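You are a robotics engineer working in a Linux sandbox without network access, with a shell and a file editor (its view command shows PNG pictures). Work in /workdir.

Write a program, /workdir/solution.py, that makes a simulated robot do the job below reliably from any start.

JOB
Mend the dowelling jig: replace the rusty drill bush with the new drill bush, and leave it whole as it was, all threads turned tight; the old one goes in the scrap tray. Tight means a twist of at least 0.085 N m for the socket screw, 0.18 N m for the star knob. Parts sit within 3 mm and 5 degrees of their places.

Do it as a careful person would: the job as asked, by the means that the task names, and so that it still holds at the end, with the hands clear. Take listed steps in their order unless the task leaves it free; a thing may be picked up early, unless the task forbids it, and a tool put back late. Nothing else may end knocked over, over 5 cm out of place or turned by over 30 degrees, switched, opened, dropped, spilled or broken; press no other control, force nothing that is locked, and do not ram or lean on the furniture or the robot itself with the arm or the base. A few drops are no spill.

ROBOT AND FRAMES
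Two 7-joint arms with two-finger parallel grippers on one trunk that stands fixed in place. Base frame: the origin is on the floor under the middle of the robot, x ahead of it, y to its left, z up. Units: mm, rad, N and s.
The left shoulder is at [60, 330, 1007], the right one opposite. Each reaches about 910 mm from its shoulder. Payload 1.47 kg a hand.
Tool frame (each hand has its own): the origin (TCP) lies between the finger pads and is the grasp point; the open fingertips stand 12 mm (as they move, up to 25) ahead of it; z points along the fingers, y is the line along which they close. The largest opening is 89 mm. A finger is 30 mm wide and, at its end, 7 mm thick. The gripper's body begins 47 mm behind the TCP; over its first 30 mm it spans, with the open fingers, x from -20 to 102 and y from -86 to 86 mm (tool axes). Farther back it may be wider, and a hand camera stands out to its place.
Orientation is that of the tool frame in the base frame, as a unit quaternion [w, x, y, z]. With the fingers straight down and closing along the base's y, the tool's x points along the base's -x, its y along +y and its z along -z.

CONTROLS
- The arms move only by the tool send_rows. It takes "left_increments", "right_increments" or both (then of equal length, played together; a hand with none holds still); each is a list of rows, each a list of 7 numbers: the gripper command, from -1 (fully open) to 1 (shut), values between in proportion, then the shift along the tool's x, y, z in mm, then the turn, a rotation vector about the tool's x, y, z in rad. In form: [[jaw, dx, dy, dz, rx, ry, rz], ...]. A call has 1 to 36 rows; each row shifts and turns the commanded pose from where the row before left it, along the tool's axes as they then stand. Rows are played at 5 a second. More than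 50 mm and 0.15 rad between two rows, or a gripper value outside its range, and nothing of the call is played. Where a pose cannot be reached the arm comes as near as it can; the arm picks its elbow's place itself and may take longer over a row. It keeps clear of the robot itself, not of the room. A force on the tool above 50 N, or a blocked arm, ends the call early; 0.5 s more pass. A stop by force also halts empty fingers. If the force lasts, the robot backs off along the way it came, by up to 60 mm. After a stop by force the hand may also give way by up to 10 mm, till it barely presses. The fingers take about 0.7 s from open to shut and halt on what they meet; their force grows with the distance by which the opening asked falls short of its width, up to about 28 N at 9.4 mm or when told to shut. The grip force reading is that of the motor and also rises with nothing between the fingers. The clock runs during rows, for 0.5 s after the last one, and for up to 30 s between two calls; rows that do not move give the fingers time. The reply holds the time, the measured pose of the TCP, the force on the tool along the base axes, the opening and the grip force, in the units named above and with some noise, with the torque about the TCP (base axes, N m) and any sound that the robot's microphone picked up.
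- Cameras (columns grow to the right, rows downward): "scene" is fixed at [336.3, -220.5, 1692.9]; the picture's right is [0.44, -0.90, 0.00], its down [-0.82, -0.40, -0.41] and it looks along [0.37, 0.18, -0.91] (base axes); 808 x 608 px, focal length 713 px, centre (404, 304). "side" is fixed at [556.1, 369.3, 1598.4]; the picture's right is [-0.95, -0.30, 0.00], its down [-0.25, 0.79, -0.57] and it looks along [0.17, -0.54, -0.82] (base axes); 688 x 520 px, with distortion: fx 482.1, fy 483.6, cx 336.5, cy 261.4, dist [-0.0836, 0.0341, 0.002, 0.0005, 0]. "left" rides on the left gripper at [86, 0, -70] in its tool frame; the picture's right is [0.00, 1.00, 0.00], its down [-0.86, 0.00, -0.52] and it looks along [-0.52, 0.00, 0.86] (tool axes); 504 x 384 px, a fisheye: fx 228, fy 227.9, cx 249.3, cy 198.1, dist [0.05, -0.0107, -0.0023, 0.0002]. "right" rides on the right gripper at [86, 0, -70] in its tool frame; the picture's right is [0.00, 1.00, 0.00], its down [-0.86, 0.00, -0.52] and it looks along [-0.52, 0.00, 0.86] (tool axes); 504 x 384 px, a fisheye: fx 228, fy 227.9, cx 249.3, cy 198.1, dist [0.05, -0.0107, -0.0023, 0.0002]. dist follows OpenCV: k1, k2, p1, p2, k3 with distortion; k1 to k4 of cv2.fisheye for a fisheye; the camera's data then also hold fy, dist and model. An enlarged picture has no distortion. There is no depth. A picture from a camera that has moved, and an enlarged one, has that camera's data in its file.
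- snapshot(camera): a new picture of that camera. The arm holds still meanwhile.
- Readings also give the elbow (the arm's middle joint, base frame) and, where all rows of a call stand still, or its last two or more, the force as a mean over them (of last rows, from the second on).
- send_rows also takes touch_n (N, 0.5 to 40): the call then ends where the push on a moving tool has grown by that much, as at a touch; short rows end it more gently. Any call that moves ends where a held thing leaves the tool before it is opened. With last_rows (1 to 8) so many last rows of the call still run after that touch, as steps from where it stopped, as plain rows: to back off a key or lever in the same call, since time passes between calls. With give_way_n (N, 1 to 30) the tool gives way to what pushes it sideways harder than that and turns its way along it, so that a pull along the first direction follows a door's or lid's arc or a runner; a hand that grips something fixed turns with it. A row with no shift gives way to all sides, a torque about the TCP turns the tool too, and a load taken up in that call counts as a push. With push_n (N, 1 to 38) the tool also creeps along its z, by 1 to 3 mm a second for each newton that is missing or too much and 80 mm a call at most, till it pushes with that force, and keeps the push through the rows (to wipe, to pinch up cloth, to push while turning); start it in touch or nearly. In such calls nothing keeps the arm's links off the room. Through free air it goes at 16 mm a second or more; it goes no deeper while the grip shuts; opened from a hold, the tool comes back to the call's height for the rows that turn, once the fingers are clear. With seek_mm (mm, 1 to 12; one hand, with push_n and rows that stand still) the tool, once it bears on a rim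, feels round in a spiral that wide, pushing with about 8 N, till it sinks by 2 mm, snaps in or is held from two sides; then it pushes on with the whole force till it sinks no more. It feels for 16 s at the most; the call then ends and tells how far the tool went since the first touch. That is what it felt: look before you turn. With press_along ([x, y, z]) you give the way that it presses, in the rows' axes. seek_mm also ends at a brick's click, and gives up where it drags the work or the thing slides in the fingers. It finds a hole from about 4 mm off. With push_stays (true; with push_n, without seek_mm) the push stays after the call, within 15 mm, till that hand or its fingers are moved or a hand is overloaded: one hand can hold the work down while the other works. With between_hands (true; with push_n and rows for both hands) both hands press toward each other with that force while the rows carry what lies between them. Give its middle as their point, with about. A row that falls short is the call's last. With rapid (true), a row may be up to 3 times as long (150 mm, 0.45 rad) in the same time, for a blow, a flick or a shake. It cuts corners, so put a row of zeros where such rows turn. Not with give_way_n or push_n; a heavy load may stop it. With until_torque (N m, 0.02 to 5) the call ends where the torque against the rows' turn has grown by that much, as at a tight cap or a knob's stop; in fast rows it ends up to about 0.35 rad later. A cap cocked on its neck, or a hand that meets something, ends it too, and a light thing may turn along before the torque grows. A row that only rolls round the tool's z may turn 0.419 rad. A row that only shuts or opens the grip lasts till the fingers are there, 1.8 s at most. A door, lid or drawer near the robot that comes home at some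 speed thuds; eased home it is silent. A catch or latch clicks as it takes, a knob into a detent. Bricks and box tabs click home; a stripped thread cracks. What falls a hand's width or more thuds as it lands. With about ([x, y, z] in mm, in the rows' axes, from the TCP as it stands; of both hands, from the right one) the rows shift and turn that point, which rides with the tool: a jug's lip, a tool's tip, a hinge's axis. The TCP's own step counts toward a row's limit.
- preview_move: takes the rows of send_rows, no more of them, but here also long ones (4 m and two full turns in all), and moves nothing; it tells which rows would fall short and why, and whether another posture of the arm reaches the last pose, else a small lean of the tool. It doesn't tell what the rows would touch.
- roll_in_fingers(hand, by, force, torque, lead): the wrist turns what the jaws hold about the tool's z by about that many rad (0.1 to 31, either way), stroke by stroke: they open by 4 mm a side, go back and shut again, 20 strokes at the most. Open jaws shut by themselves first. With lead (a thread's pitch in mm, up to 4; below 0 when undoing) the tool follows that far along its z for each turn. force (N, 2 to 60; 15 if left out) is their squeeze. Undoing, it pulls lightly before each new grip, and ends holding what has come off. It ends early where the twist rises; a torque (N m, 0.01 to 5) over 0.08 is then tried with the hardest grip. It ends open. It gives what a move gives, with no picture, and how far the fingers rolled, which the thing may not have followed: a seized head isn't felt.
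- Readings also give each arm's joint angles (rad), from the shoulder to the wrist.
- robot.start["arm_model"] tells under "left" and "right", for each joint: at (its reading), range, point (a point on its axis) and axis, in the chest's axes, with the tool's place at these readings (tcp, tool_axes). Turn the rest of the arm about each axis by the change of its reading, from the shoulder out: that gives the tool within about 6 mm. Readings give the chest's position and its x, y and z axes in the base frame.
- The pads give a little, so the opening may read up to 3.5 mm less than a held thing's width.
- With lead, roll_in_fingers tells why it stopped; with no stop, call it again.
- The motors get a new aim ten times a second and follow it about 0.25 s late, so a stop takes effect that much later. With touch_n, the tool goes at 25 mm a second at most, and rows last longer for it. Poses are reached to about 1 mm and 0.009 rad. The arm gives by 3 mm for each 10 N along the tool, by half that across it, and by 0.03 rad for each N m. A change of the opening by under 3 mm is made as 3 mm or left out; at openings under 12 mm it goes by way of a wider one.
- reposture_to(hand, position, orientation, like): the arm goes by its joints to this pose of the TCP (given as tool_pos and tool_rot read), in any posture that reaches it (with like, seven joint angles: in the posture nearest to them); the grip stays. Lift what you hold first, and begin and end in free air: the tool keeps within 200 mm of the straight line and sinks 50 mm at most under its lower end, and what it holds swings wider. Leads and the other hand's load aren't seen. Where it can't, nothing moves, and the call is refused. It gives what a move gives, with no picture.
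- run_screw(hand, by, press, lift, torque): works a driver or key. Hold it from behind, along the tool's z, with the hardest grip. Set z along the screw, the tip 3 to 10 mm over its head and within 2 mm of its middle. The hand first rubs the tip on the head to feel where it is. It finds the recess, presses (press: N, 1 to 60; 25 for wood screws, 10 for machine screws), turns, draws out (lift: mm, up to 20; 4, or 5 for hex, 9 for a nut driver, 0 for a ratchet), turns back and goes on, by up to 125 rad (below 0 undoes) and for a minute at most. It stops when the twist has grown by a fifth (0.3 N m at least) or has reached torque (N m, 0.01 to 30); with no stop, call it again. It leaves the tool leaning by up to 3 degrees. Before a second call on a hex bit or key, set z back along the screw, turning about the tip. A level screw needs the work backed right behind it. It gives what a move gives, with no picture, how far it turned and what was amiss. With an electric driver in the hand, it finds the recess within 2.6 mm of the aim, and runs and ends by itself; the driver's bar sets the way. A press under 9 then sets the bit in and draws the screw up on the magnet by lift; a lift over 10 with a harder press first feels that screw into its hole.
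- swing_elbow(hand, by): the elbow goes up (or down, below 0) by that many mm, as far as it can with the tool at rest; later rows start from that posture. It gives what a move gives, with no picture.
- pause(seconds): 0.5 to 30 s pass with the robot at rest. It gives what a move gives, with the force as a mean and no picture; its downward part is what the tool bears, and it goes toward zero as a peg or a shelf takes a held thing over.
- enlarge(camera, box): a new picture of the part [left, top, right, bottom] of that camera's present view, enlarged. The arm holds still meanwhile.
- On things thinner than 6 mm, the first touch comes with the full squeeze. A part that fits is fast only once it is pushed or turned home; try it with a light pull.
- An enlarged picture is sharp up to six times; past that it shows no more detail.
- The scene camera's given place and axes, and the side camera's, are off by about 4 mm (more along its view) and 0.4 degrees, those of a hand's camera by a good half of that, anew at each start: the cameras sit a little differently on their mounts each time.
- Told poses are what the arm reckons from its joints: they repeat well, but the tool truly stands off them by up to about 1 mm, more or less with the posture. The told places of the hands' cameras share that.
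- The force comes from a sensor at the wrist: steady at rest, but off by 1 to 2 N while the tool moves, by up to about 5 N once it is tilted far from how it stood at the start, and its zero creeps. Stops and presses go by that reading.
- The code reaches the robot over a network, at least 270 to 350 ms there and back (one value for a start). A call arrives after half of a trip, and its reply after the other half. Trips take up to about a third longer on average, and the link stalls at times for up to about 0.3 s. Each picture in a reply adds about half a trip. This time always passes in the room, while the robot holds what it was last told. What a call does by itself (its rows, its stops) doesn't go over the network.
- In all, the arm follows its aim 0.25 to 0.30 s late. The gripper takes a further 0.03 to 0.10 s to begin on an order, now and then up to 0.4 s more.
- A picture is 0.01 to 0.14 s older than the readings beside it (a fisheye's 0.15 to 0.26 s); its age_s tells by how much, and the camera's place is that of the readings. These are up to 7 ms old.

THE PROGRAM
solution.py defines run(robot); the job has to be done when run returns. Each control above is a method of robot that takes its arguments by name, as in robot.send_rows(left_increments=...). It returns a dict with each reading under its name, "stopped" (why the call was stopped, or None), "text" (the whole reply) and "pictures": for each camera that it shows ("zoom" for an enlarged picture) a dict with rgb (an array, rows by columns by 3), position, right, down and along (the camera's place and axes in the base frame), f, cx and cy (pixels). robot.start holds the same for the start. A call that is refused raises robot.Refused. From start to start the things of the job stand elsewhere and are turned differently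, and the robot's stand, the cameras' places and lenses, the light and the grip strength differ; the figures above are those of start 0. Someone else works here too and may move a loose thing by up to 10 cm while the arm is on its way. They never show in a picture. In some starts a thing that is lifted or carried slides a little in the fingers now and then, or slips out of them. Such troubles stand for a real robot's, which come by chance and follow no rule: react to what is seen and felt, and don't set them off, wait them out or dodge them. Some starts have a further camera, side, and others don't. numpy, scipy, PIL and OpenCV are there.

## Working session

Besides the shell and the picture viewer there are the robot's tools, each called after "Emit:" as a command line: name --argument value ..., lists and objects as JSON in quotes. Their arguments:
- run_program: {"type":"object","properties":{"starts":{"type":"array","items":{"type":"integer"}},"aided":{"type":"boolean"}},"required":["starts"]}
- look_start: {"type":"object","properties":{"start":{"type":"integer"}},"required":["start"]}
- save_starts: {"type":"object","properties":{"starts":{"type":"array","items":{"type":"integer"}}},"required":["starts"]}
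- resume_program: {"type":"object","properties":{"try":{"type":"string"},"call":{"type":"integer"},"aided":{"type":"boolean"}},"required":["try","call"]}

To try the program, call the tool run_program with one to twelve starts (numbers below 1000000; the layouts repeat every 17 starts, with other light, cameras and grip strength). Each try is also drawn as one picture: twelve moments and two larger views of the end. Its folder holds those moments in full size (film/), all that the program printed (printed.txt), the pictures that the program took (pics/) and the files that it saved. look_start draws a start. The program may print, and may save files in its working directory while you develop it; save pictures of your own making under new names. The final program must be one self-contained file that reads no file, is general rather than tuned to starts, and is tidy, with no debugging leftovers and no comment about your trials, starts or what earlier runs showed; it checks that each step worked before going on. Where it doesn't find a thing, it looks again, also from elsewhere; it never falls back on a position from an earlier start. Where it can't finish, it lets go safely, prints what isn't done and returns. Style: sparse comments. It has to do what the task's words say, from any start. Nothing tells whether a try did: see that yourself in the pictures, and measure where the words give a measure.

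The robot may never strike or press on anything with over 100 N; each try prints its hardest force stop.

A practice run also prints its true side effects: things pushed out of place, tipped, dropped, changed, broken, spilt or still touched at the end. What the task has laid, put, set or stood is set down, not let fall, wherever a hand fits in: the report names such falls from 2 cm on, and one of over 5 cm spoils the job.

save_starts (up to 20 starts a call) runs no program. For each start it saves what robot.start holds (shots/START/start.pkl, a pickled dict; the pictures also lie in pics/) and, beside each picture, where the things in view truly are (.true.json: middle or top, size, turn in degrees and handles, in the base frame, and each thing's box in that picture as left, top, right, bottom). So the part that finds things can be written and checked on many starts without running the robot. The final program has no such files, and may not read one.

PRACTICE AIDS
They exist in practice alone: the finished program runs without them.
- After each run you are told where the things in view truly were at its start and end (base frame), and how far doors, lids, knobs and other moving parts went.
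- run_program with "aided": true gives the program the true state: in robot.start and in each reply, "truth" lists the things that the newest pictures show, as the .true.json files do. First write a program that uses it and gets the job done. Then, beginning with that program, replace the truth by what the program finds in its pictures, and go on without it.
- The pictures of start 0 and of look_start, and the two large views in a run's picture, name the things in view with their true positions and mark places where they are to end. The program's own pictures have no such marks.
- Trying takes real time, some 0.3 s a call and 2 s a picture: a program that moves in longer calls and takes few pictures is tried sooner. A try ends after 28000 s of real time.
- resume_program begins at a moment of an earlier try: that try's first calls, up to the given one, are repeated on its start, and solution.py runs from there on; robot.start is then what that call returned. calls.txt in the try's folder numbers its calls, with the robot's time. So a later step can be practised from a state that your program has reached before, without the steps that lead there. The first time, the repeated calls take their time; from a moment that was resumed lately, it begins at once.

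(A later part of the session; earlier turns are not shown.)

```bash
cd /workdir; cat src/e_bench.py
```

```text
# ---------------------------------------------------------------- knowing where things are

MAT, BENCH = 749.0, 740.0
SURE = 0.6          # share of an outline that must be seen to believe a pose
QUARTER = PI / 2


class Bench:
    """The things on the bench, and the looking that keeps their poses true."""

    def __init__(self, robot):
        self.link = Link(robot)
        self.right, self.left = Arm(self.link, 'right'), Arm(self.link, 'left')
        self.fixed = {name: np.eye(4) for name in ('scene', 'side') if name in robot.start['pictures']}
        lengthwise, crosswise, sixfold = (0, PI), (QUARTER, -QUARTER), np.arange(6) * PI / 3
        anyhow = np.arange(72) * PI / 36
        lying = (0, QUARTER - 0.15, QUARTER + 0.09, PI)
        bush_grips = [Grip((0, 0, 33), 14, 6, anyhow, 7), Grip((0, 0, 36.5), 14, 3.5, anyhow, 8),
                      Grip((0, 0, 22), 20, 6, anyhow, 8), Grip((0, 0, 20), 40, 5, lengthwise, 14, -QUARTER),
                      Grip((0, 0, 7), 14, 5, anyhow[::2], 8)]
        self.board = Part('board', board_shape(), 2 * PI)
        self.holder = Part('screw holder', holder_shape(), PI)
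        self.block = Part('key block', block_shape(), PI)
        self.tray = Part('scrap tray', tray_shape(), PI, is_yellow)
        self.key = Part('hex key', key_shape(), PI, is_red,
                        [Grip((0, 0, 102), 20, 19, lengthwise, 20), Grip((0, 0, 102), 76, 6, crosswise)], 40,
                        (QUARTER - 0.07, QUARTER), [(0, QUARTER + a) for a in (-0.5, -0.28, 0.25, 0.5, 0.8)])
        self.body = Part('jig', body_shape(), 2 * PI, is_painted,
                         [Grip((u, 0, 24), 56, 5, lengthwise, 16) for u in (-42, 42)])
        self.plate = Plate('keeper plate', plate_shape(), 2 * PI, None, [Grip((0, 0, 5), 52, 3, lengthwise)], 33)
        self.bar = Part('stop bar', bar_shape(), PI, is_red,
                        [Grip((0, 0, 8), 18, 0.5, lengthwise, 9), Grip((0, 0, 8), 16, -2, lengthwise, 9, -QUARTER)],
                        23, (0, 0.68, QUARTER), grid((0.3, 0.6), (0, QUARTER)))
        self.knob = Part('star knob', knob_shape(), PI / 3, None,
                         [Grip((0, 0, 15), 28, 7, sixfold, 11), Grip((0, 0, 15), 31, 7, sixfold + PI / 6, 11)], 7,
                         (0, 0.92, QUARTER, PI))
        self.screws = [Part('socket screw', screw_shape(), 0, None,
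                            [Grip((6.5 * np.sign(u), 0, 23), 10, 1.4, lengthwise, 5), Grip((0, 0, 23), 10, 1.4, anyhow, 8)],
                            20, (QUARTER - 0.1, PI)) for u, _ in SCREW_SEATS]
        self.bushes = [Part('drill bush', bush_shape(), 0, None, bush_grips, 20, lying) for _ in BUSH_SEATS]
        self.new = Part('new bush', bush_shape(), 0, None, bush_grips, 20, lying)
        self.key.middle, self.plate.screws = self.key.grips[0].point, self.screws
        seats = [(self.key, self.block, frame((0, 0, 5), QUARTER)), (self.plate, self.body, frame((0, 0, 34))),
                 (self.bar, self.body, frame((*STUD, 44))), (self.knob, self.body, frame((*STUD, 60))),
                 *((screw, self.plate, frame((*at, -10))) for screw, at in zip(self.screws, SCREW_SEATS)),
                 *((bush, self.body, frame((*at, 10))) for bush, at in zip(self.bushes, BUSH_SEATS))]
        for part, *seat in seats:
            part.parent, part.offset = part.seat = seat
        self.fittings = {self.holder: (-70, 250, 0), self.block: (-72, -250, 0), self.tray: (85, -250, 0)}
        self.parts = [self.board, *self.fittings, self.body, self.new] + [part for part, _, _ in seats]

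    def root(self, part):
        while isinstance(part.parent, Part) and part is not self.key:
            part = part.parent
        return part

    def known(self, *without):
        return [p for p in self.parts if self.board.offset is not None and not self.root(p).lost
                and not any(p.rides_on(other) for other in without)]

    def figure(self, part):
        """The shape of a part with all that rides on it."""
        def within(p):
            return np.eye(4) if p is part else within(p.parent) @ p.offset
        shape = Shape()
        for p in self.parts:
            if p.rides_on(part):
                shape.add(p.shape, within(p), outlined=p is part or p is not self.key)
        return shape

    def relief(self, *without, kept=()):
        held = [arm.held for arm in (self.left, self.right) if arm.held]
        things = [(p.shape, p.pose) for p in self.known(*without, *held)]
        things += [(Shape(50).box(200, 440, 0, 260, (345, 0)), self.board.pose), *kept]      # the leaflet's stand
        return Relief([Shape().add(shape, T, False) for shape, T in things], BENCH)

    def zoom(self, camera, points, *subjects):
        """A view from a hand (an Arm) or a fixed camera, with all but its subjects as cover."""
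        if isinstance(camera, Arm):
            view = camera.picture(points)
        else:
            picture = self.link.enlarge(camera, self.link.robot.start['pictures'][camera], points)
            view = View(picture, self.fixed[camera] @ camera_pose(picture), Shape())
        for part in self.known(*subjects):
            view.cover.add(part.shape, part.pose, False)
        return view

    @staticmethod
    def around(points, margin):
        return (points[:, None] + margin * grid((-1, 1), (-1, 1), [0])).reshape(-1, 3)

    def rate(self, view, part, shape, T):
        share = 1.0 if part.colour is None or part is self.body else view.colour_share(shape, T, part.colour)
        return view.score(shape, T) * min(1.0, 0.3 + 10 * share)

    def match(self, view, part, T, radius=8.0, turn=0.12, ways=FLAT):
        """The best (rating, pose) of a part near an expected pose."""
        shape = self.figure(part)
        middle = carry(T, shape.skin.mean(0))
        size = norm(carry(T, shape.skin)[:, :2] - middle[:2], axis=1).max()
        step = max(radius / 9, 0.7)
        turns = [0] if not part.period and tilt_of(T) < 0.3 else spread(-turn, turn, 1.5 * step / size)
        found = view.sweep(shape, [twist([0, 0, 0], a * UP, middle) @ T for a in turns], radius, step)
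        poses = [fit([view], shape, F, ways, 1.5 * step + 0.5) for _, F in found[:2]]
        return max(((self.rate(view, part, shape, F), F) for F in poses), key=lambda f: f[0], default=(0, T))

    def scan(self, view, part, centre, radius):
        """Likely (rating, pose) of a part lying anyhow within a radius, best first."""
        shape, relief = self.figure(part), self.relief(part, self.key)
        size = np.ptp(shape.skin, axis=0).max()
        step, cell = np.clip(size / 30, 1.5, 4), max(24, size / 2.5)
        if part.colour:
            mask = part.colour(*view.rgb.astype(float).transpose(2, 0, 1))
        else:
            mask = np.hypot(*(norm(g, axis=2) for g in view.slopes(1))) > 0.07
        mask = mask.astype(np.uint8)
        for _, corners, _, size_of in view.cover.solids:
            if size_of < 100 and part is not self.body and corners[:, 2].max() > MAT + 5:
                hull = cv2.convexHull(np.clip(view.project(corners)[0], -3000, 3000).astype(np.int32))
                cv2.fillConvexPoly(mask, hull, 0)
                cv2.polylines(mask, [hull], True, 0, 5)
        total = cv2.integral(np.pad(mask, 100))
        span, found = spread(-radius, radius, cell), []
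        for xy in centre[:2] + grid(span, span):
            floor = min(relief.under(xy), MAT + 44)
            pixel, scale = view.project(np.array([*xy, floor + 15]))
            if not view.inside(pixel):
                continue
            (u, v), r = pixel.astype(int) + 100, min(int(0.7 * cell / scale), 99)
            if (total[v + r, u + r] + total[v - r, u - r] - total[v + r, u - r] - total[v - r, u + r]) * scale < 25:
                continue
            floors = {floor, min(floor, MAT)} if part is not self.body else {MAT}
            poses = [part.resting(rest, xy, yaw, z) for rest, yaw, z in part.postures(3.5 * step / size, floors, MAT)]
            found += view.sweep(shape, poses, 0.6 * cell, step)[:4]
        found = [(merit, T) for merit, T in found if relief.buried(carry(T, shape.skin), MAT + 5) < 0.12]
        poses = [fit([view], shape, T, FLAT, 1.5 * step) for _, T in distinct(found, shape, 4)[:24]]
        return distinct([(self.rate(view, part, shape, T), T) for T in poses], shape, 1)

    def locate_board(self):
        """The board's pose, and the fixed camera that shows it."""
        middle, shape = np.array([720, -100, MAT]), board_shape()
        for part, at in self.fittings.items():
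            shape.add(part.shape, frame(at))
        for camera in self.fixed:
            view = self.zoom(camera, self.around(middle[None], 420), *self.parts)
            found = view.sweep(shape, [frame(middle, yaw) for yaw in spread(-0.3, 0.3, 0.025)], 240, 6)
            T = fit([view], shape, found[0][1], FLAT, 9)
            if view.score(shape, T) > 0.35:
                return T, camera
        raise Trouble('the board was not found')

    def place_board(self, T):
        self.board.pose = T
        for part, at in self.fittings.items():
            part.pose = T @ frame(at)

    def follow_board(self):
        """If the board has slid, take all that stands on it to have gone along."""
        old, (new, _) = self.board.pose, self.locate_board()
        if norm(carry(new, self.board.shape.skin) - carry(old, self.board.shape.skin), axis=1).max() > 6:
            for part in self.parts:
                if part.parent is None and (abs(carry(inv(old), part.pose[:3, 3])[:2]) < [155, 320]).all():
                    part.pose = new @ inv(old) @ part.pose

    def survey(self):
        """Find the board and the jig on it."""
        T, camera = self.locate_board()
        self.place_board(T)
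        self.body.pose, self.new.pose = T, T @ frame((45, 290, 0))
        self.body.lost = self.new.lost = True
        view = self.zoom(camera, carry(T, self.board.shape.skin), self.body)
        for rating, T in self.scan(view, self.body, T[:3, 3], 340)[:1]:
            if rating > SURE:
                self.body.pose, self.body.lost = T, False
```

```bash
cd /workdir; cat -n src/f_hands.py
```

```text
     1	
     2	
     3	# ---------------------------------------------------------------- handling things
     4	
     5	LEANS = np.radians(np.arange(-180, 180, 10))
     6	
     7	
     8	class Plan:
     9	    """An arm, its grasp in the part's frame, the part's goal, and by how much the grasp is too shallow."""
    10	
    11	    def __init__(self, arm, grip, grasp, goal, shallow):
    12	        self.arm, self.grip, self.grasp, self.goal, self.shallow = arm, grip, grasp, goal, shallow
    13	
    14	
    15	class Handler(Bench):
    16	    """Finds, takes, carries and puts down."""
    17	    SAFE = MAT + 120    # an empty hand travels above this
    18	
    19	    def parking(self, arm):
    20	        return arm.posed(arm.shoulder * [1, 1, 0] + [520, -210 * arm.side, 980])
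    21	
    22	    def park(self, arm):
    23	        if apart(arm.pose, self.parking(arm)) > 30:
    24	            self.travel(arm, self.parking(arm))
    25	
    26	    def leave(self):
    27	        self.park(self.right)
    28	        self.park(self.left)
    29	
    30	    def hand(self, arm, opening=0):
    31	        points = hand_points(round(max(arm.width, opening)))
    32	        if arm.held:
    33	            points = np.vstack([points, carry(arm.held.offset, self.figure(arm.held).skin)])
    34	        return points
    35	
    36	    def go(self, arm, goal, opening=0):
    37	        self.park(self.left if arm is self.right else self.right)
    38	        self.travel(arm, goal, 0 if arm.held else opening)
    39	
    40	    def travel(self, arm, goal, opening=0):
    41	        """Rise, pass over whatever is in the way and come down; a load is carried low, slowly and by feel."""
    42	        relief, points, start = self.relief(), self.hand(arm, opening), arm.pose
    43	        poses = [start] + arm.between(start, goal, 9, 0.046)
    44	        over = 7 if arm.held else 12
    45	        need = np.array([T[2, 3] + over - relief.clearance(points, T, 12) for T in poses])
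    46	        need = np.array([need[max(i - 2, 0):i + 3].max() for i in range(len(need))])
    47	        if not arm.held and norm(goal[:2, 3] - start[:2, 3]) > 30:
    48	            need = np.maximum(need, self.SAFE)
    49	        index = np.arange(len(poses))
    50	        level = np.linspace(start[2, 3], goal[2, 3], len(poses))
    51	        if arm.held:
    52	            level = np.maximum(start[2, 3] - 9 * index, goal[2, 3] - 9 * index[::-1]).clip(level.min())
    53	        heights = np.maximum(level, (need - 9 * abs(index[:, None] - index)).max(1))
    54	        route = [raised(poses[i], heights[i] - poses[i][2, 3]) for i in sorted({*index[::3], index[-1]})]
    55	        rows = []
    56	        if heights[0] > start[2, 3] + 0.01:
    57	            rows = arm.rows_through(arm.between(start, route[0], 25, 0.1)) + arm.rest_rows()
    58	        if opening:
    59	            arm.set_jaw(opening)
    60	        rows += arm.rows_through(route[1:], route[0])
    61	        if heights[-1] > goal[2, 3] + 0.01:
    62	            rows += arm.rest_rows() + arm.rows_through(arm.between(route[-1], goal, 20, 0.1), route[-1])
    63	        arm.arrive(arm.send(rows, touch_n=8) if arm.held else arm.send(rows), goal)
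    64	
    65	    def clear_over(self, arm, T):
    66	        """A pose, raised as far as the hand and its load need to be clear of things."""
    67	        return raised(T, max(8 - self.relief().clearance(self.hand(arm), T, 12), 0))
    68	
    69	    @staticmethod
    70	    def lookout(point, height, arms, roll=0.0, back=60):
    71	        """An arm, and its pose for a look at a point with the fingers about so far short of it."""
    72	        for short, lean in sorted(grid(spread(-40, 200, 20), (0, 0.36)), key=lambda w: abs(w[0] - back) + 130 * w[1]):
    73	            for arm in arms:
    74	                pos = carry(arm.posed((*point[:2], height), roll), (-short, 0, 0))
    75	                T = arm.posed(pos, roll, unit(lean * arm.outward(pos, -UP) - UP))
    76	                if arm.spare(T) > 15 and norm((pos - arm.shoulder)[:2]) > 470 + 250 * lean:
    77	                    return arm, T
    78	        return None, None
    79	
    80	    def arms_for(self, point):
    81	        near = self.right.spare(self.right.posed((*point[:2], MAT + 150))) > -40
    82	        return [self.right, self.left] if near or point[1] < 0 else [self.left, self.right]
    83	
    84	    def see(self, arm, part):
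    85	        """Measure a part from where the hand is."""
    86	        part = self.root(part)
    87	        if not (self.measure(arm, part, 8, 0.12) or self.measure(arm, part, 24, 0.3)):
    88	            part.lost = True
    89	            raise Trouble(f'the {part.name} is not where it was')
    90	
    91	    def measure(self, arm, part, radius, turn):
    92	        outline = carry(part.pose, self.figure(part).skin)
    93	        view = self.zoom(arm, self.around(outline, radius), part)
    94	        rating, T = self.match(view, part, part.pose, radius, turn, STANDING if part.seated else FLAT)
    95	        if rating > SURE:
    96	            part.pose = T
    97	        return rating > SURE
    98	
    99	    def refine(self, arm, part):
   100	        """A close look at one part of the jig; gives whether it is there."""
   101	        view = self.zoom(arm, self.around(carry(part.pose, part.shape.skin), 6), part)
   102	        ways = FLAT if part.period else SHIFT
   103	        poses = [part.pose]
   104	        if part is self.plate and part.seated:       # loose, it may tip over the edges of the bushes' collars
   105	            poses += [self.body.pose @ part.seat[1] @ frame(roll=-tip) for tip in (0, 0.05, 0.1)]
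   106	        T = max((fit([view], part.shape, T, ways, 2.0) for T in poses), key=lambda T: view.score(part.shape, T))
   107	        if view.score(part.shape, T) > 0.4:
   108	            part.pose = T
   109	            return True
   110	        return False
   111	
   112	    def search(self, part):
   113	        """Look for a part near its last place, then farther off and from other sides."""
   114	        self.leave()
   115	        self.follow_board()
   116	        middle = np.array([*carry(part.pose, part.middle)[:2], MAT])
   117	        tiles = middle + 230 * np.array([(0, -1, 0), (0, 1, 0), (1, 0, 0), (-1, 0, 0), (0, -2, 0)])
   118	        looks = [(middle, source) for source in ('scene', 0.0, 'side', 2.0, -2.0)]
   119	        for centre, source in looks + [(tile, source) for source in ('scene', 0.0) for tile in tiles]:
   120	            if source in self.fixed:
   121	                self.leave()
   122	            elif isinstance(source, str):
   123	                continue
   124	            else:
   125	                source, T = self.lookout(centre, MAT + 230, self.arms_for(centre), source, 0)
   126	                if source is None:
   127	                    continue
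   128	                self.go(source, T, 89)
   129	            view = self.zoom(source, self.around(centre[None], 130), part)
   130	            for rating, T in self.scan(view, part, centre, 130)[:2]:
   131	                if rating > 0.45 and self.confirm(part, T):
   132	                    return
   133	        raise Trouble(f'the {part.name} was not found')
   134	
   135	    def guesses(self, part, T, relief):
   136	        """How a part may lie about a pose: fallen straight from it, a little cocked, or in any posture."""
   137	        middle, low = carry(T, part.middle), carry(T, part.shape.skin)[:, 2].min()
   138	        turns = [(0, 0, 0)] + [0.2 * way * T[:3, axis] for way in (-1, 1) for axis in (0, 1) if part.seat]
   139	        poses = [twist(-drop * UP, turn, middle) @ T for drop in spread(0, max(low - MAT, 0), 4) for turn in turns]
   140	        floors = set(relief.under(self.around(middle[None], 14)).clip(max=low + 10)) | {min(relief.under(middle), MAT)}
   141	        postures = part.postures(7 / np.ptp(part.shape.skin, axis=0).max(), floors, MAT)
   142	        return poses + [part.resting(rest, middle[:2], yaw, floor) for rest, yaw, floor in postures]
   143	
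   144	    def confirm(self, part, near):
   145	        """Tell from close by how a part lies about a pose; off the floor, that takes more than one side."""
   146	        shape, relief, views, poses = self.figure(part), self.relief(part), [], []
   147	        points, middle = carry(near, shape.skin), carry(near, part.middle)
   148	        guesses = self.guesses(part, near, relief)
   149	        box = self.around(np.vstack([carry(T, shape.skin[::9]) for T in guesses[::5]]), 14)
   150	
   151	        def merit(T):
   152	            ratings = sorted(self.rate(view, part, shape, fit([view], shape, T, SHIFT, 1)) for view in views)
   153	            sunk = carry(T, part.shape.skin)[:, 2].min() < min(relief.under(carry(T, part.middle)), MAT) - 3
   154	            return np.mean(ratings[-2:]) - 0.1 * (sunk or relief.clearance(part.shape.skin, T, 4) > 3)
   155	        for roll in (0.0, 2.0, -2.0):
   156	            arm, goal = self.lookout(middle, max(points[:, 2].max() + 45, MAT + 150), self.arms_for(middle), roll, 0)
   157	            if arm is None:
   158	                continue
   159	            self.go(arm, goal, 89)
   160	            view = self.zoom(arm, box, part)
   161	            views.append(view)
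   162	            poses += [fit([view], shape, T, FLAT, 3) for _, T in view.sweep(shape, guesses, 16, 1.8)[:30]]
   163	            fitted = poses if len(views) == 1 else [fit(views, shape, T, FREE, 4, part.middle) for T in poses]
   164	            rating, T = max(((merit(T), T) for T in fitted), key=lambda f: f[0], default=(0, near))
   165	            if rating > 0.8 and (len(views) > 1 or carry(T, part.shape.skin)[:, 2].min() < MAT + 1):
   166	                break
   167	        if views and rating > SURE + (0.1 if len(views) == 1 else 0.03):
   168	            self.adopt(part, T)
   169	        return not part.lost
   170	
   171	    def adopt(self, part, T):
   172	        """Take a lost part to be at a pose: caught in its seat, in one of its rests, or propped up."""
   173	        if part.period and tilt_of(T) < 0.5:
   174	            T = T @ frame(yaw=part.period * round(wrap(yaw_of(part.pose) - yaw_of(T)) / part.period))
   175	        part.pose, part.lost = T, False
   176	        if part.caught():
   177	            return part.attach(part.seat[0])
   178	        laid = self.laid(part)
   179	        if norm(laid[2, :3] - T[2, :3]) < 0.12 and abs(carry(laid - T, part.middle)[2]) < 3:
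   180	            part.pose = laid
   181	
   182	    def find(self, part):
   183	        part = self.root(part)
   184	        if part.lost:
   185	            part.attach(None)
   186	            if not self.confirm(part, part.pose):
   187	                self.search(part)
   188	
   189	    def inspect(self, arm):
   190	        """Measure how the held part sits in the fingers; it seldom slides along their width."""
   191	        part, point = arm.held, arm.held_grip.point
   192	        if part is self.key and tilt_of(part.pose) < 0.3:
   193	            return self.inspect_key(arm)
   194	        shape, turns = self.figure(part), np.kron(np.eye(2), arm.pose[:3, :3])
   195	        for radius, ways in ((3, turns[:, 1:]), (12, turns[:, 1:]), (12, turns)):
   196	            view = self.zoom(arm, self.around(carry(part.pose, shape.skin), radius + 2), part)
   197	            moves = grid(spread(-radius, radius, radius / 3), spread(-radius, radius, radius / 2) / 40)
   198	            poses = [arm.pose @ twist([0, 0, dz], [0, turn, 0], carry(part.offset, point)) @ part.offset
   199	                     for dz, turn in moves]
   200	            found = view.sweep(shape, poses, 1 if ways is not turns else radius, radius / 5)[:4]
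   201	            poses = [fit([view], shape, T, ways, 1.5, point) for T in [part.pose] + [T for _, T in found]]
   202	            ratings = [view.score(shape, T) - 0.03 * norm(carry(T - part.pose, point)) ** 0.5 for T in poses]
   203	            if max(ratings) > SURE:
   204	                part.pose = poses[np.argmax(ratings)]
   205	                return
   206	        raise Trouble(f'the {part.name} sits badly in the fingers')
   207	
   208	    def inspect_key(self, arm):
   209	        """Find the held key's tip; the key pivots between the pads."""
   210	        key, shape = self.key, key_tip_shape()
   211	        for radius in (6, 20):
   212	            view = self.zoom(arm, self.around(carry(key.pose, [(0, 0, -4), (0, 0, 30)]), radius + 3), key)
   213	            pivot = carry(key.pose, arm.held_grip.point)
   214	            poses = [twist([0, 0, 0], arm.pose[:3, 1] * a, pivot) @ key.pose for a in spread(-radius, radius, 4) / 100]
   215	            for _, T in view.sweep(shape, poses, 2.8, 0.4)[:1]:
   216	                T = fit([view], shape, T, SHIFT, 0.8)
   217	                if view.score(shape, T) > SURE:
   218	                    turn = np.cross(unit(key.pose[:3, 3] - pivot), unit(T[:3, 3] - pivot))
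   219	                    key.pose = twist([0, 0, 0], turn, pivot) @ key.pose
   220	                    return
   221	        raise Trouble('the tip of the key is not seen')
   222	
   223	    @staticmethod
   224	    def grasps(part, arm, leans, roll, most_cant):
   225	        """(cost, grip, heading, lean) for the ways that a hand can come at a part, best first."""
   226	        found = []
   227	        for rank, grip in enumerate(part.grips):
   228	            for heading, lean in grid(grip.headings, leans):
   229	                T = part.pose @ grip.tool(heading, lean)
   230	                slope, cant = np.arccos(np.clip(-T[2, 2], -1, 1)), abs(T[2, 1])
   231	                if slope < 0.92 and cant < most_cant and arm.reaches(T, 45):
   232	                    cost = 12 * slope + 20 * cant + 3 * rank + abs(arm.roll(T) - roll) + arm.strain(T)
   233	                    found.append((cost, grip, heading, lean))
   234	        return sorted(found, key=lambda f: f[0])
   235	
   236	    @staticmethod
   237	    def crowding(grip, T, relief):
   238	        """A cost that grows as things come close to the hand; infinite where it does not fit."""
   239	        cost = np.inf
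   240	        for margin in (1, 2, 3, 4):
   241	            if any(relief.clearance(hand_points(width), T, margin) < 0.5 for width in (grip.opening, grip.width)):
   242	                break
   243	            cost = 2.0 * (4 - margin)
   244	        return cost
   245	
   246	    def best_goal(self, arm, grip, grasp, goals, relief, roll=0.0, least=np.inf):
   247	        best = None
   248	        for cost, goal in goals:
   249	            if cost >= least:
   250	                break
   251	            T = goal @ grasp
   252	            cost += 0.5 * abs(arm.roll(T) - roll) + 6 * np.arccos(np.clip(-T[2, 2], -1, 1)) + arm.strain(T)
   253	            if cost < least and T[2, 2] < -0.6 and arm.reaches(T, 30):
   254	                cost += self.crowding(grip, T, relief)
   255	                if cost < least:
   256	                    best, least = goal, cost
   257	        return least, best
   258	
   259	    def plan(self, part, goals, arms, leans=(0.0,), roll=0.0, most_cant=0.2):
   260	        """The cheapest arm, grasp and goal with which a part can be taken and put, or None."""
   261	        relief, best, least = self.relief(part), None, np.inf
   262	        for rank, arm in enumerate(arms):
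   263	            for cost, grip, heading, lean in self.grasps(part, arm, leans, roll, most_cant):
   264	                cost += 4 * rank
   265	                if cost >= least:
   266	                    break
   267	                depths = spread(min(grip.depth, 3.5), grip.depth, 1)[::-1]
   268	                for depth, aside in grid(depths, [0, 7, -7] if abs(lean) > 0.01 else [0]):
   269	                    grasp = grip.tool(heading, lean, depth, aside)
   270	                    crowding = self.crowding(grip, part.pose @ grasp, relief)
   271	                    if crowding < np.inf and grip.spans(part.shape, grasp):
   272	                        cost += crowding + min(grip.depth - depth, 4) / 2
   273	                        more, goal = self.best_goal(arm, grip, grasp, goals, relief, roll, least - cost)
   274	                        if goal is not None:
   275	                            best, least = Plan(arm, grip, grasp, goal, grip.depth - depth), cost + more
   276	                        break
   277	        return best
   278	
   279	    def spots(self, part, rest, height=0):
   280	        """Free places for a part that leave room for the larger ones still on the jig."""
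   281	        kept = []
   282	        for larger in (self.plate, self.bar):
   283	            if larger is part:
   284	                break
   285	            if larger.seated:
   286	                kept += [(larger.shape, T) for _, T in self.free_places(larger, np.eye(4), kept)[:1]]
   287	        places = self.free_places(part, rest, kept) or self.free_places(part, rest, [])
   288	        return [(cost, raised(T, height)) for cost, T in places]
   289	
   290	    def free_places(self, part, rest, kept):
   291	        """(cost, pose) of places on the mat in easy reach of the right hand, best first."""
   292	        relief, here, found = self.relief(part, kept=kept), part.pose, []
   293	        room = relief.room(MAT)
   294	        places = carry(self.board.pose, grid(spread(-150, 150, 10), spread(-310, 310, 10), [0]))
   295	        reach = norm((places - self.right.shoulder)[:, :2], axis=1)
   296	        places = places[(reach > 490) & (reach < 690) & (room[relief.cells(places)] > 20)]
   297	        outward = unit((places - self.right.shoulder)[:, :2])
   298	        near_key = np.maximum(130 - norm((places - self.block.pose[:3, 3])[:, :2], axis=1), 0)
   299	        for turn in np.arange(-12, 12) * PI / 12:
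   300	            T = part.resting(rest, np.zeros(2), yaw_of(here) + turn, MAT)
   301	            foot = carry(T, part.shape.skin)[::3] * [1, 1, 0]
   302	            free = room[relief.cells(places[:, None] + foot)].min(0)
   303	            cost = (norm((places - here[:3, 3])[:, :2], axis=1) / 40 + abs(turn) * (part.period > 2)
   304	                    + np.maximum(36 - free, 0) / 2.5 + near_key / 10 + 1e3 * (free < 12))
   305	            cost += 8 * (norm(T[:2, 2]) + outward @ T[:2, 2])       # a lying part points its top at the hand
   306	            found += [(cost[i], frame((*places[i, :2], 0)) @ T) for i in np.argsort(cost)[:12] if cost[i] < 1e3]
   307	        return sorted(found, key=lambda f: f[0])
   308	
   309	    def approach(self, part, choose):
   310	        """Plan, look from over the part, and bring the open fingers round it; gives the plan."""
   311	        for _ in range(3):
   312	            self.find(part)
   313	            plan = choose()
   314	            if plan is None:
   315	                raise Trouble(f'there is no way to take the {part.name}')
   316	            arm, T = plan.arm, part.pose @ plan.grasp
   317	            rise = max(self.SAFE - T[2, 3], 45)
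   318	            while rise > 45 and arm.spare(raised(T, rise)) < 8:
   319	                rise -= 5
   320	            self.go(arm, raised(T, rise), max(plan.grip.opening, 60))
   321	            self.see(arm, part)
   322	            if apart(T, part.pose @ plan.grasp) < 10:
   323	                break
   324	        if part is not self.root(part):
   325	            self.refine(arm, part)
   326	        T = part.pose @ plan.grasp
   327	        over = self.clear_of(part, T, 4)
   328	        arm.set_jaw(plan.grip.opening)
   329	        arm.move(over, 20)
   330	        arm.settle(over, within=max(0.7, (plan.grip.opening - plan.grip.width) / 9))
   331	        arm.idle, deeper = arm.force, min(plan.shallow, 3)
   332	        if arm.feel(T @ frame((0, 0, deeper)), 2.5 if deeper else 4) > deeper + 2.5:
   333	            raise Trouble(f'the fingers met something over the {part.name}')
   334	        return plan
   335	
   336	    def take(self, part, choose):
   337	        """Grasp a part, and draw it out if it is in its seat."""
   338	        plan = self.approach(part, choose)
   339	        arm, seated = plan.arm, part.seated
   340	        arm.shut(part, plan.grip)
   341	        arm.hold(part, plan.grip)
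   342	        if seated:
   343	            if tilt_of(part.pose) > 0.02:
   344	                arm.move(frame(part.pose[:3, 3] + 0.5 * UP, yaw_of(part.pose)) @ inv(part.offset))
   345	            self.draw_out(arm, part.travel + 4)
   346	        return plan
   347	
   348	    def draw_out(self, arm, rise):
   349	        """Lift the held part straight up, easing it where it binds; what is held fast is left."""
   350	        part, low, binds = arm.held, arm.pose, 0
   351	        for _ in range(14):
   352	            risen = arm.pose[2, 3] - low[2, 3]
   353	            if risen > rise - 1.5:
   354	                return
   355	            stopped = arm.send(arm.shift_rows(min(rise - risen, 11) * UP, 3), touch_n=5)
   356	            load = arm.force - arm.idle
   357	            bound = load[2] < -4
   358	            binds += bound
   359	            if binds > 2:
   360	                break
   361	            if stopped or bound:
   362	                back = bound * (arm.pose[2, 3] - low[2, 3] - max(risen - 2, 0))
   363	                arm.send(arm.shift_rows((load * [0.3, 0.3, 0]).clip(-1, 1) - back * UP, 3))
   364	        arm.move(low, 4)
   365	        self.let_go(arm, lost=True)
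   366	        raise Stuck(f'the {part.name} is stuck')
   367	
   368	    def put(self, arm, goal):
   369	        """Set the held part down by feel."""
   370	        T = goal @ inv(arm.held.offset)
   371	        self.go(arm, raised(T, 17 if arm.held is self.plate else 8))
   372	        room = self.relief().clearance(hand_points(round(arm.width)), T, 1)
   373	        arm.feel(raised(T, -np.clip(room + 2, 0, 12)), 2, 3)
   374	        self.let_go(arm)
   375	
   376	    def let_go(self, arm, parent=None, lost=False):
   377	        part = arm.held
   378	        arm.release(arm.held_grip.opening, parent)
   379	        part.lost = lost
   380	        self.withdraw(arm, part)
   381	        if parent is None and not lost:
   382	            part.pose = self.laid(part)
   383	
   384	    def clear_of(self, part, T, gap):
   385	        """A tool pose drawn back along its fingers until their tips are a gap short of the part."""
   386	        points = carry(inv(T) @ part.pose, self.figure(part).skin)
   387	        return T @ frame((0, 0, points[:, 2].min() - tip_ahead(20) - gap))
   388	
   389	    def withdraw(self, arm, part):
   390	        arm.move(self.clear_of(part, arm.pose, 12), 15)
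   391	
   392	    def laid(self, part):
   393	        """A part's pose in the rest that is nearest to how it stands."""
   394	        T = part.pose
   395	        middle = carry(T, part.middle)[:2]
   396	        rest = max(part.rests, key=lambda R: R[2, 2] * T[2, 2] + norm(R[2, :2]) * norm(T[2, :2]))
   397	        yaw = yaw_of(T) if abs(rest[2, 2]) > 0.9 else np.arctan2(T[1, 2], T[0, 2]) - np.arctan2(rest[1, 2], rest[0, 2])
   398	        return part.resting(rest, middle, yaw, min(self.relief(part).under(middle), MAT + 4))
   399	
   400	    def set_aside(self, arm):
   401	        """Put the held part on a free place, in the rest that suits the grasp best."""
   402	        part = arm.held
   403	        for height, rest in product((0, 8), part.rests):
   404	            _, goal = self.best_goal(arm, arm.held_grip, inv(part.offset), self.spots(part, rest, height), self.relief())
   405	            if goal is not None:
   406	                return self.put(arm, goal)
   407	        raise Trouble(f'there is no room for the {part.name}')
   408	
   409	    def handy(self, part):
   410	        """Whether a part stands upright and clear on the mat, in reach of the right hand."""
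   411	        if part.parent is not None or tilt_of(part.pose) > 0.1:
   412	            return False
   413	        clear = self.relief(part).clearance(part.shape.skin, raised(part.pose, 3), 8) > 0
   414	        return clear and self.plan(part, [(0, part.pose)], [self.right]) is not None
   415	
   416	    def shift(self, part):
   417	        """Take a part to a free place, as near upright as one grasp can bring it."""
   418	        def plans():
   419	            yield self.plan(part, self.spots(part, part.rests[0]), [self.right])
   420	            for cant, rest, height in product((0.2, 0.5), part.rests[:3], (0, 8)):
   421	                yield self.plan(part, self.spots(part, rest, height), [self.right, self.left], LEANS, most_cant=cant)
   422	        plan = self.take(part, lambda: next(filter(None, plans()), None))
   423	        self.put(plan.arm, plan.goal)
   424	
   425	    def fetch(self, part):
   426	        """Bring a part, however it lies, to stand handy."""
   427	        self.find(part)
   428	        for _ in range(5):
   429	            if self.handy(part):
   430	                return
   431	            self.shift(part)
   432	        raise Trouble(f'the {part.name} could not be stood up')
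```

```bash
cd /workdir; sed -n 1,360p src/g_job.py | cat -n
```

```text
     1	
     2	
     3	# ---------------------------------------------------------------- threads
     4	
     5	class Turner:
     6	    """The hand, turning something about an axis through a point of the tool; threads have a pitch of 1 mm."""
     7	
     8	    def __init__(self, arm, about, axis=UP):
     9	        self.arm, self.about, self.axis = arm, about, axis
    10	        self.tare()
    11	
    12	    def tare(self):
    13	        self.idle = self.arm.force, self.arm.torque
    14	
    15	    @property
    16	    def load(self):
    17	        return self.arm.force - self.idle[0]
    18	
    19	    @property
    20	    def twist(self):
    21	        """The twist that resists a clockwise turn, in N m."""
    22	        lever = self.arm.pose[:3, :3] @ self.about / 1000
    23	        return (self.arm.torque - self.idle[1] - np.cross(lever, self.load)) @ -self.arm.pose[:3, :3] @ self.axis
    24	
    25	    def roll(self, angle, most, lead=1.0, **options):
    26	        """Gives the angle that was turned, and whether the twist stopped it."""
    27	        arm, first = self.arm, self.arm.turn
    28	        stopped = arm.send(arm.roll_rows(angle, self.about, lead * angle / (2 * PI), most, self.axis), **options)
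    29	        return arm.turn - first, bool(stopped)
    30	
    31	    def tighten(self, torque):
    32	        """Turn on in small steps until the twist, read at rest, is reached; gives whether it was."""
    33	        for _ in range(40):
    34	            lack = torque - self.twist
    35	            if lack <= 0:
    36	                return True
    37	            step = min(np.clip(1.5 * lack, 0.03, 0.25), self.arm.ROLL + 0.1 - self.arm.turn)
    38	            if step < 0.02:
    39	                break
    40	            self.roll(step, 0.08)
    41	        return False
    42	
    43	    def give_way(self, rate):
    44	        """Move with a load from the side, by so many mm for each newton."""
    45	        self.arm.send(self.arm.shift_rows((self.load * [rate, rate, 0]).clip(-1.5, 1.5)))
    46	
    47	
    48	class Thread(Turner):
    49	    """A knob or screw between the fingers, turned stroke by stroke."""
    50	
    51	    def __init__(self, arm, part, grip):
    52	        super().__init__(arm, carry(inv(arm.pose), part.pose[:3, 3]) * [1, 0, 0] * (grip.point[0] != 0))
    53	        self.part, self.grip = part, grip
    54	        self.centre = np.append(part.pose[:2, 3], (part.pose @ grip.tool(0))[2, 3])
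    55	        # An off-centre grip keeps the fingers clear of the next bush over this much roll.
    56	        free = 2.0 if grip.point[0] else 2 * PI
    57	        self.ends = {way: np.clip(arm.turn + way * free, -arm.ROLL, arm.ROLL) for way in (-1, 1)}
    58	
    59	    def regrip(self, way):
    60	        arm = self.arm
    61	        back = self.ends[-way] - arm.turn
    62	        if self.part.period:
    63	            back = self.part.period * np.trunc(back / self.part.period)
    64	        arm.set_jaw(self.grip.opening)
    65	        drop = arm.pose[2, 3] - self.centre[2]
    66	        if arm.send(arm.rest_rows() + arm.roll_rows(back, self.about, drop) + arm.rest_rows(2)):
    67	            raise Trouble(f'the fingers met something beside the {self.part.name}')
    68	        self.tare()
    69	        here = carry(arm.pose, self.about)
    70	        miss, tilt = self.centre - here, np.cross(UP, arm.pose[:3, 2])
    71	        if norm(miss) > 0.9 or norm(tilt) > 0.015:
    72	            arm.follow([twist(0.8 * miss, tilt, here) @ arm.pose])
    73	        arm.shut(self.part, self.grip)
    74	
    75	    def stroke(self, way, most=0.4, **options):
    76	        """Turn as far as the wrist goes; gives the turns made and whether the twist stopped it."""
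    77	        part = self.part
    78	        angle, stopped = self.roll(self.ends[way] - self.arm.turn, most, 'push_n' not in options, **options)
    79	        if self.arm.width < self.grip.width - 4:
    80	            raise Trouble(f'the fingers slid off the {part.name}')
    81	        if part.seated:
    82	            height = (part.offset - part.seat[1])[2, 3]
    83	            rise = np.clip(height - angle / (2 * PI), 0, part.travel if part.period else THREAD) - height
    84	            part.offset = raised(part.offset, rise) @ frame(yaw=-angle * (part.period > 0))
    85	        return abs(angle) / (2 * PI), stopped
    86	
    87	    def is_free(self):
    88	        """Try with a light pull."""
    89	        arm, low = self.arm, self.arm.pose[2, 3]
    90	        arm.send(arm.shift_rows(3 * UP, 2) + arm.rest_rows(2))
    91	        free = self.load[2] > -1.4 and arm.pose[2, 3] > low + 1
    92	        arm.send(arm.shift_rows(-2.5 * UP if free else -3 * UP))
    93	        return free
    94	
    95	
    96	class Socket(Turner):
    97	    """The held key over a screw's socket, turned stroke by stroke."""
    98	    OFFSETS = [(0, 0), (0.7, 0), (-0.7, 0), (0, 0.7), (0, -0.7), (1.4, 0), (-1.4, 0)]
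    99	    PLAY = 0.26         # of the key in the socket, in rad
   100	
   101	    def __init__(self, arm, head):
   102	        super().__init__(arm, arm.held.offset[:3, 3], -arm.held.offset[:3, 2])
   103	        self.head, self.way = np.array(head), 1
   104	
   105	    @property
   106	    def depth(self):
   107	        return self.head[2] - carry(self.arm.pose, self.about)[2]
   108	
   109	    @property
   110	    def inside(self):
   111	        return 2.4 < self.depth < 5.3
   112	
   113	    def hover(self, offset=(0, 0)):
   114	        arm, key = self.arm, self.arm.held
   115	        goal = frame(self.head + 2.5 * UP, yaw_of(key.pose)) @ inv(key.offset)
   116	        arm.settle(goal @ frame((*offset, 0)), self.about)
   117	        self.tare()
   118	
   119	    def touch(self):
   120	        """Lower the tip until it bears; gives whether it does."""
   121	        way = 6 - self.depth
   122	        return bool(self.arm.send(self.arm.shift_rows(-way * UP, int(way) + 1), touch_n=2))
   123	
   124	    def enter(self, way):
   125	        """Set the key in, with the wrist free to turn that way."""
   126	        arm = self.arm
   127	        for offset in self.OFFSETS:
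   128	            self.leave()
   129	            back = PI / 3 * np.trunc((-way * (arm.ROLL - 0.3) - arm.turn) * 3 / PI)
   130	            if back:
   131	                self.roll(back, 0.145, 0)
   132	            self.hover(offset)
   133	            self.touch()
   134	            self.way = way
   135	            for _ in range(3):
   136	                if not self.inside and self.roll(1.15 * way, 0.09, 0, push_n=4, until_torque=0.04)[1]:
   137	                    self.roll(-0.5 * way * self.PLAY, 0.04, 0, push_n=4)
   138	                if self.depth < 0.8:
   139	                    break
   140	            if self.inside:
   141	                return arm.press(6)
   142	        raise Trouble('the key does not find the socket')
   143	
   144	    def leave(self):
   145	        """Take the load off the key and draw it out; it binds while it bears on a flank."""
   146	        arm = self.arm
   147	        if self.depth > -1:
   148	            arm.press()
   149	        for turn in (-0.55, 0.2, -0.4, 0.6, -0.2):
   150	            way = self.depth + 2.5
   151	            if way < 1.5:
   152	                return
   153	            if self.depth > 2:
   154	                self.roll(turn * self.way * self.PLAY, 0.08, 0)
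   155	                self.give_way(0.3)
   156	            arm.send(arm.shift_rows(way * UP, int(way) + 1) + arm.rest_rows(2), touch_n=3)
   157	            if self.load[2] < -2:
   158	                self.touch()
   159	        raise Trouble('the key binds in the socket')
   160	
   161	
   162	# ---------------------------------------------------------------- the job
   163	
   164	class Job(Handler):
   165	    SCREW_TORQUE, KNOB_TORQUE = 0.14, 0.26
   166	
   167	    def __init__(self, robot):
   168	        super().__init__(robot)
   169	        self.old = self.home = None
   170	        self.turned = {part: 0.0 for part in (self.knob, *self.screws)}
   171	        self.seized = set()
   172	
   173	    def unfold(self):
   174	        for arm in (self.left, self.right):
   175	            arm.unfold(self.parking(arm))
   176	        self.survey()
   177	
   178	    def sight(self, arm, part):
   179	        """Learn how a hand's camera sits, from three sides of a still part."""
   180	        views, poses, tools = [], [], []
   181	        self.find(part)
   182	        way = (part.pose[:3, 3] - arm.shoulder) * [1, 1, 0]
   183	        spot = arm.shoulder + unit(way) * np.clip(norm(way), 480, 670)
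   184	        for roll in (-2.1, 0.0, 2.1):
   185	            self.go(arm, arm.posed((*spot[:2], MAT + 146), roll), 89)
   186	            view = self.zoom(arm, self.around(carry(part.pose, self.figure(part).skin), 20), part)
   187	            rating, T = self.match(view, part, part.pose, 20, 0.15, LEVEL)
   188	            if rating < SURE:
   189	                part.lost = True
   190	                raise Trouble(f'the {part.name} is not where it was')
   191	            views, poses, tools = views + [view], poses + [T], tools + [arm.pose]
   192	        T, mend = calibrate(views, tools, self.figure(part), poses)
   193	        if min(view.score(self.figure(part), T) for view in views) < SURE:
   194	            raise Trouble(f'the views of the {part.name} do not agree')
   195	        arm.mend, bias = frame((0, 0, T[2, 3] - MAT)) @ mend @ arm.mend, arm.bias
   196	        arm.learn_mount()
   197	        part.pose = frame(bias - arm.bias) @ raised(T, MAT - T[2, 3])
   198	
   199	    def align(self):
   200	        """Learn the right hand's camera on the jig, and the fixed cameras from it."""
   201	        body = self.body
   202	        self.sight(self.right, body)
   203	        self.leave()
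   204	        for camera in self.fixed:
   205	            view = self.zoom(camera, self.around(carry(body.pose, body.shape.skin), 45), body)
   206	            rating, T = self.match(view, body, body.pose, 24, 0.04)
   207	            if rating > SURE:
   208	                self.fixed[camera] = body.pose @ inv(T) @ self.fixed[camera]
   209	        self.place_board(self.locate_board()[0])
   210	        self.home = body.pose
   211	
   212	    def find(self, part):
   213	        before = self.body.pose if self.body.lost and self.home is not None else None
   214	        super().find(part)
   215	        if before is not None:
   216	            self.home = self.body.pose @ inv(before) @ self.home
   217	
   218	    def level(self):
   219	        """Learn the right hand's true height by a touch on the knob."""
   220	        arm = self.right
   221	        self.arrange()
   222	        self.go(arm, arm.posed(carry(self.knob.pose, (0, 0, 90))), 89)
   223	        self.see(arm, self.body)
   224	        goal = arm.posed(carry(self.knob.pose, (0, 0, 22 + tip_ahead(14))))
   225	        arm.set_jaw(14)
   226	        arm.move(raised(goal, 8), 15)
   227	        if arm.feel(raised(goal, -7), 1.5, 2.5) < 1:
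   228	            raise Trouble('the knob was not felt')
   229	        error = goal[2, 3] - arm.pose[2, 3]
   230	        arm.sag, arm.mend = arm.sag + error, frame((0, 0, error)) @ arm.mend
   231	        arm.move(raised(arm.pose, 12))
   232	
   233	    def leeway(self, T):
   234	        """By how much the jig, at this pose, lies within the right hand's reach and clear of the key."""
   235	        points = carry(T, [(*at, 0) for at in (*SCREW_SEATS, STUD)])[:, :2]
   236	        reach = norm(points - self.right.shoulder[:2], axis=1)
   237	        handle = carry(self.block.pose, [(0, y, 0) for y in (-30, 0, 30)])[:, :2]
   238	        return min(692 - reach.max(), reach.min() - 480, norm(points[:, None] - handle, axis=2).min() - 108)
   239	
   240	    def slid(self, move):
   241	        """The jig's pose after a move (x, y, turn)."""
   242	        return twist((*move[:2], 0), move[2] * UP, self.body.pose[:3, 3]) @ self.body.pose
   243	
   244	    def move_to(self, T):
   245	        return np.array([*(T - self.body.pose)[:2, 3], wrap(yaw_of(T) - yaw_of(self.body.pose))])
   246	
   247	    def drag(self, moves, gap):
   248	        """Slide the jig by one of the moves, given as (cost, move), whose way is clear."""
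   249	        body = self.body
   250	
   251	        def choose():
   252	            relief = self.relief(body)
   253	            room, foot = relief.room(MAT), body.shape.skin[body.shape.skin[:, 2] < 1]
   254	
   255	            def free(move):
   256	                return room[relief.cells(carry(self.slid(move), foot))].min()
   257	            now = free(np.zeros(3))
   258	            goals = ((cost, self.slid(move)) for cost, move in moves()
   259	                     if all(free(move * k) >= min(gap, now + 2 * k * gap - 1) for k in np.linspace(1, 0.125, 8)))
   260	            return self.plan(body, list(islice(goals, 40)), [self.right, self.left])
   261	        plan = self.take(body, choose)
   262	        arm, move = plan.arm, self.move_to(plan.goal)
   263	        route = [raised(self.slid(move * k), 0.6) @ inv(body.offset)
   264	                 for k in spread(0, 1, 5 / norm(move * [1, 1, 100]))[1:]]
   265	        blocked = False
   266	        while route and not blocked and arm.send(arm.rows_through(route) + arm.rest_rows(3), touch_n=13):
   267	            blocked = norm(arm.force - arm.idle) > 8
   268	            route = route[np.argmin([apart(T, arm.pose) for T in route]) + 1:]
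   269	        self.let_go(arm)
   270	        self.see(arm, body)
   271	        if blocked:
   272	            self.leave()
   273	            self.follow_board()
   274	            raise Trouble('the jig does not slide freely')
   275	
   276	    def arrange(self):
   277	        """Have the jig where the right hand can work on it."""
   278	        def moves():
   279	            moves = grid(spread(-140, 140, 10), spread(-140, 140, 10), spread(-0.4, 0.4, 0.2))
   280	            for cost, move in sorted(zip(norm(moves * [1, 1, 80], axis=1) / 5, moves), key=lambda f: f[0]):
   281	                if self.leeway(self.slid(move)) > 10:
   282	                    yield cost, move
   283	        self.find(self.body)
   284	        if self.leeway(self.body.pose) < 0:
   285	            self.drag(moves, 10)
   286	
   287	    def return_jig(self):
   288	        self.find(self.body)
   289	        if norm(self.move_to(self.home) * [1, 1, 100]) > 25:
   290	            self.drag(lambda: ((3 * i, self.move_to(self.home) * (1 - i / 10)) for i in range(7)), 3)
   291	
   292	    def thread(self, part, way):
   293	        """Bring the fingers round a knob or screw of the jig."""
   294	        self.arrange()
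   295	        roll = -2.4 * way if part.period else 0.0
   296	        plan = self.approach(part, lambda: self.plan(part, [(0, part.pose)], [self.right], roll=roll))
   297	        return Thread(self.right, part, plan.grip)
   298	
   299	    def undo(self, part):
   300	        """Turn a knob or screw until a pull finds it free; the fingers stay shut on it."""
   301	        thread = self.thread(part, -1)
   302	        for _ in range(15):
   303	            thread.regrip(-1)
   304	            self.turned[part] += thread.stroke(-1)[0]
   305	            if self.turned[part] > 4.5 and thread.is_free():
   306	                part.undone = True
   307	                return thread
   308	        self.seized.add(part)
   309	        raise Trouble(f'the {part.name} does not come free')
   310	
   311	    def remove_knob(self):
   312	        arm, knob = self.right, self.knob
   313	        self.find(knob)
   314	        if knob.seated:
   315	            thread = self.undo(knob)
   316	            rise = np.clip(arm.pose[2, 3] - thread.centre[2], 0, 2)
   317	            height = (self.body.pose @ knob.seat[1])[2, 3] + knob.travel + rise / 2
   318	            knob.pose = frame((*arm.pose[:2, 3], height), yaw_of(arm.pose))
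   319	            arm.hold(knob, thread.grip)
   320	            self.draw_out(arm, 11)
   321	            self.see(arm, self.body)
   322	            self.set_aside(arm)
   323	        self.fetch(knob)
   324	
   325	    def lift_off(self, part):
   326	        self.find(part)
   327	        if part.seated:
   328	            self.arrange()
   329	        self.fetch(part)
   330	
   331	    def free_screws(self):
   332	        for screw in self.screws:
   333	            if screw in self.seized:
   334	                self.crack(screw)
   335	            if not screw.undone:
   336	                self.return_key()
   337	                thread = self.undo(screw)
   338	                self.right.release(thread.grip.opening)
   339	                self.withdraw(self.right, screw)
   340	
   341	    def remove_plate(self):
   342	        self.find(self.plate)
   343	        if self.plate.seated:
   344	            self.free_screws()
   345	        try:
   346	            self.lift_off(self.plate)
   347	        except Stuck:
   348	            for screw in self.screws:
   349	                screw.undone, screw.offset = False, raised(screw.seat[1], THREAD)
   350	            raise
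   351	
   352	    def pick_rusty(self):
   353	        self.arrange()
   354	        for roll in (0.0, 2.0, -2.0):
   355	            arm, T = self.lookout(self.body.pose[:3, 3], MAT + 140, [self.right], roll)
   356	            if arm is None:
   357	                continue
   358	            self.go(arm, T, 89)
   359	            self.see(arm, self.body)
   360	            view = self.zoom(arm, self.around(carry(self.body.pose, self.body.shape.skin), 5), *self.bushes)
```

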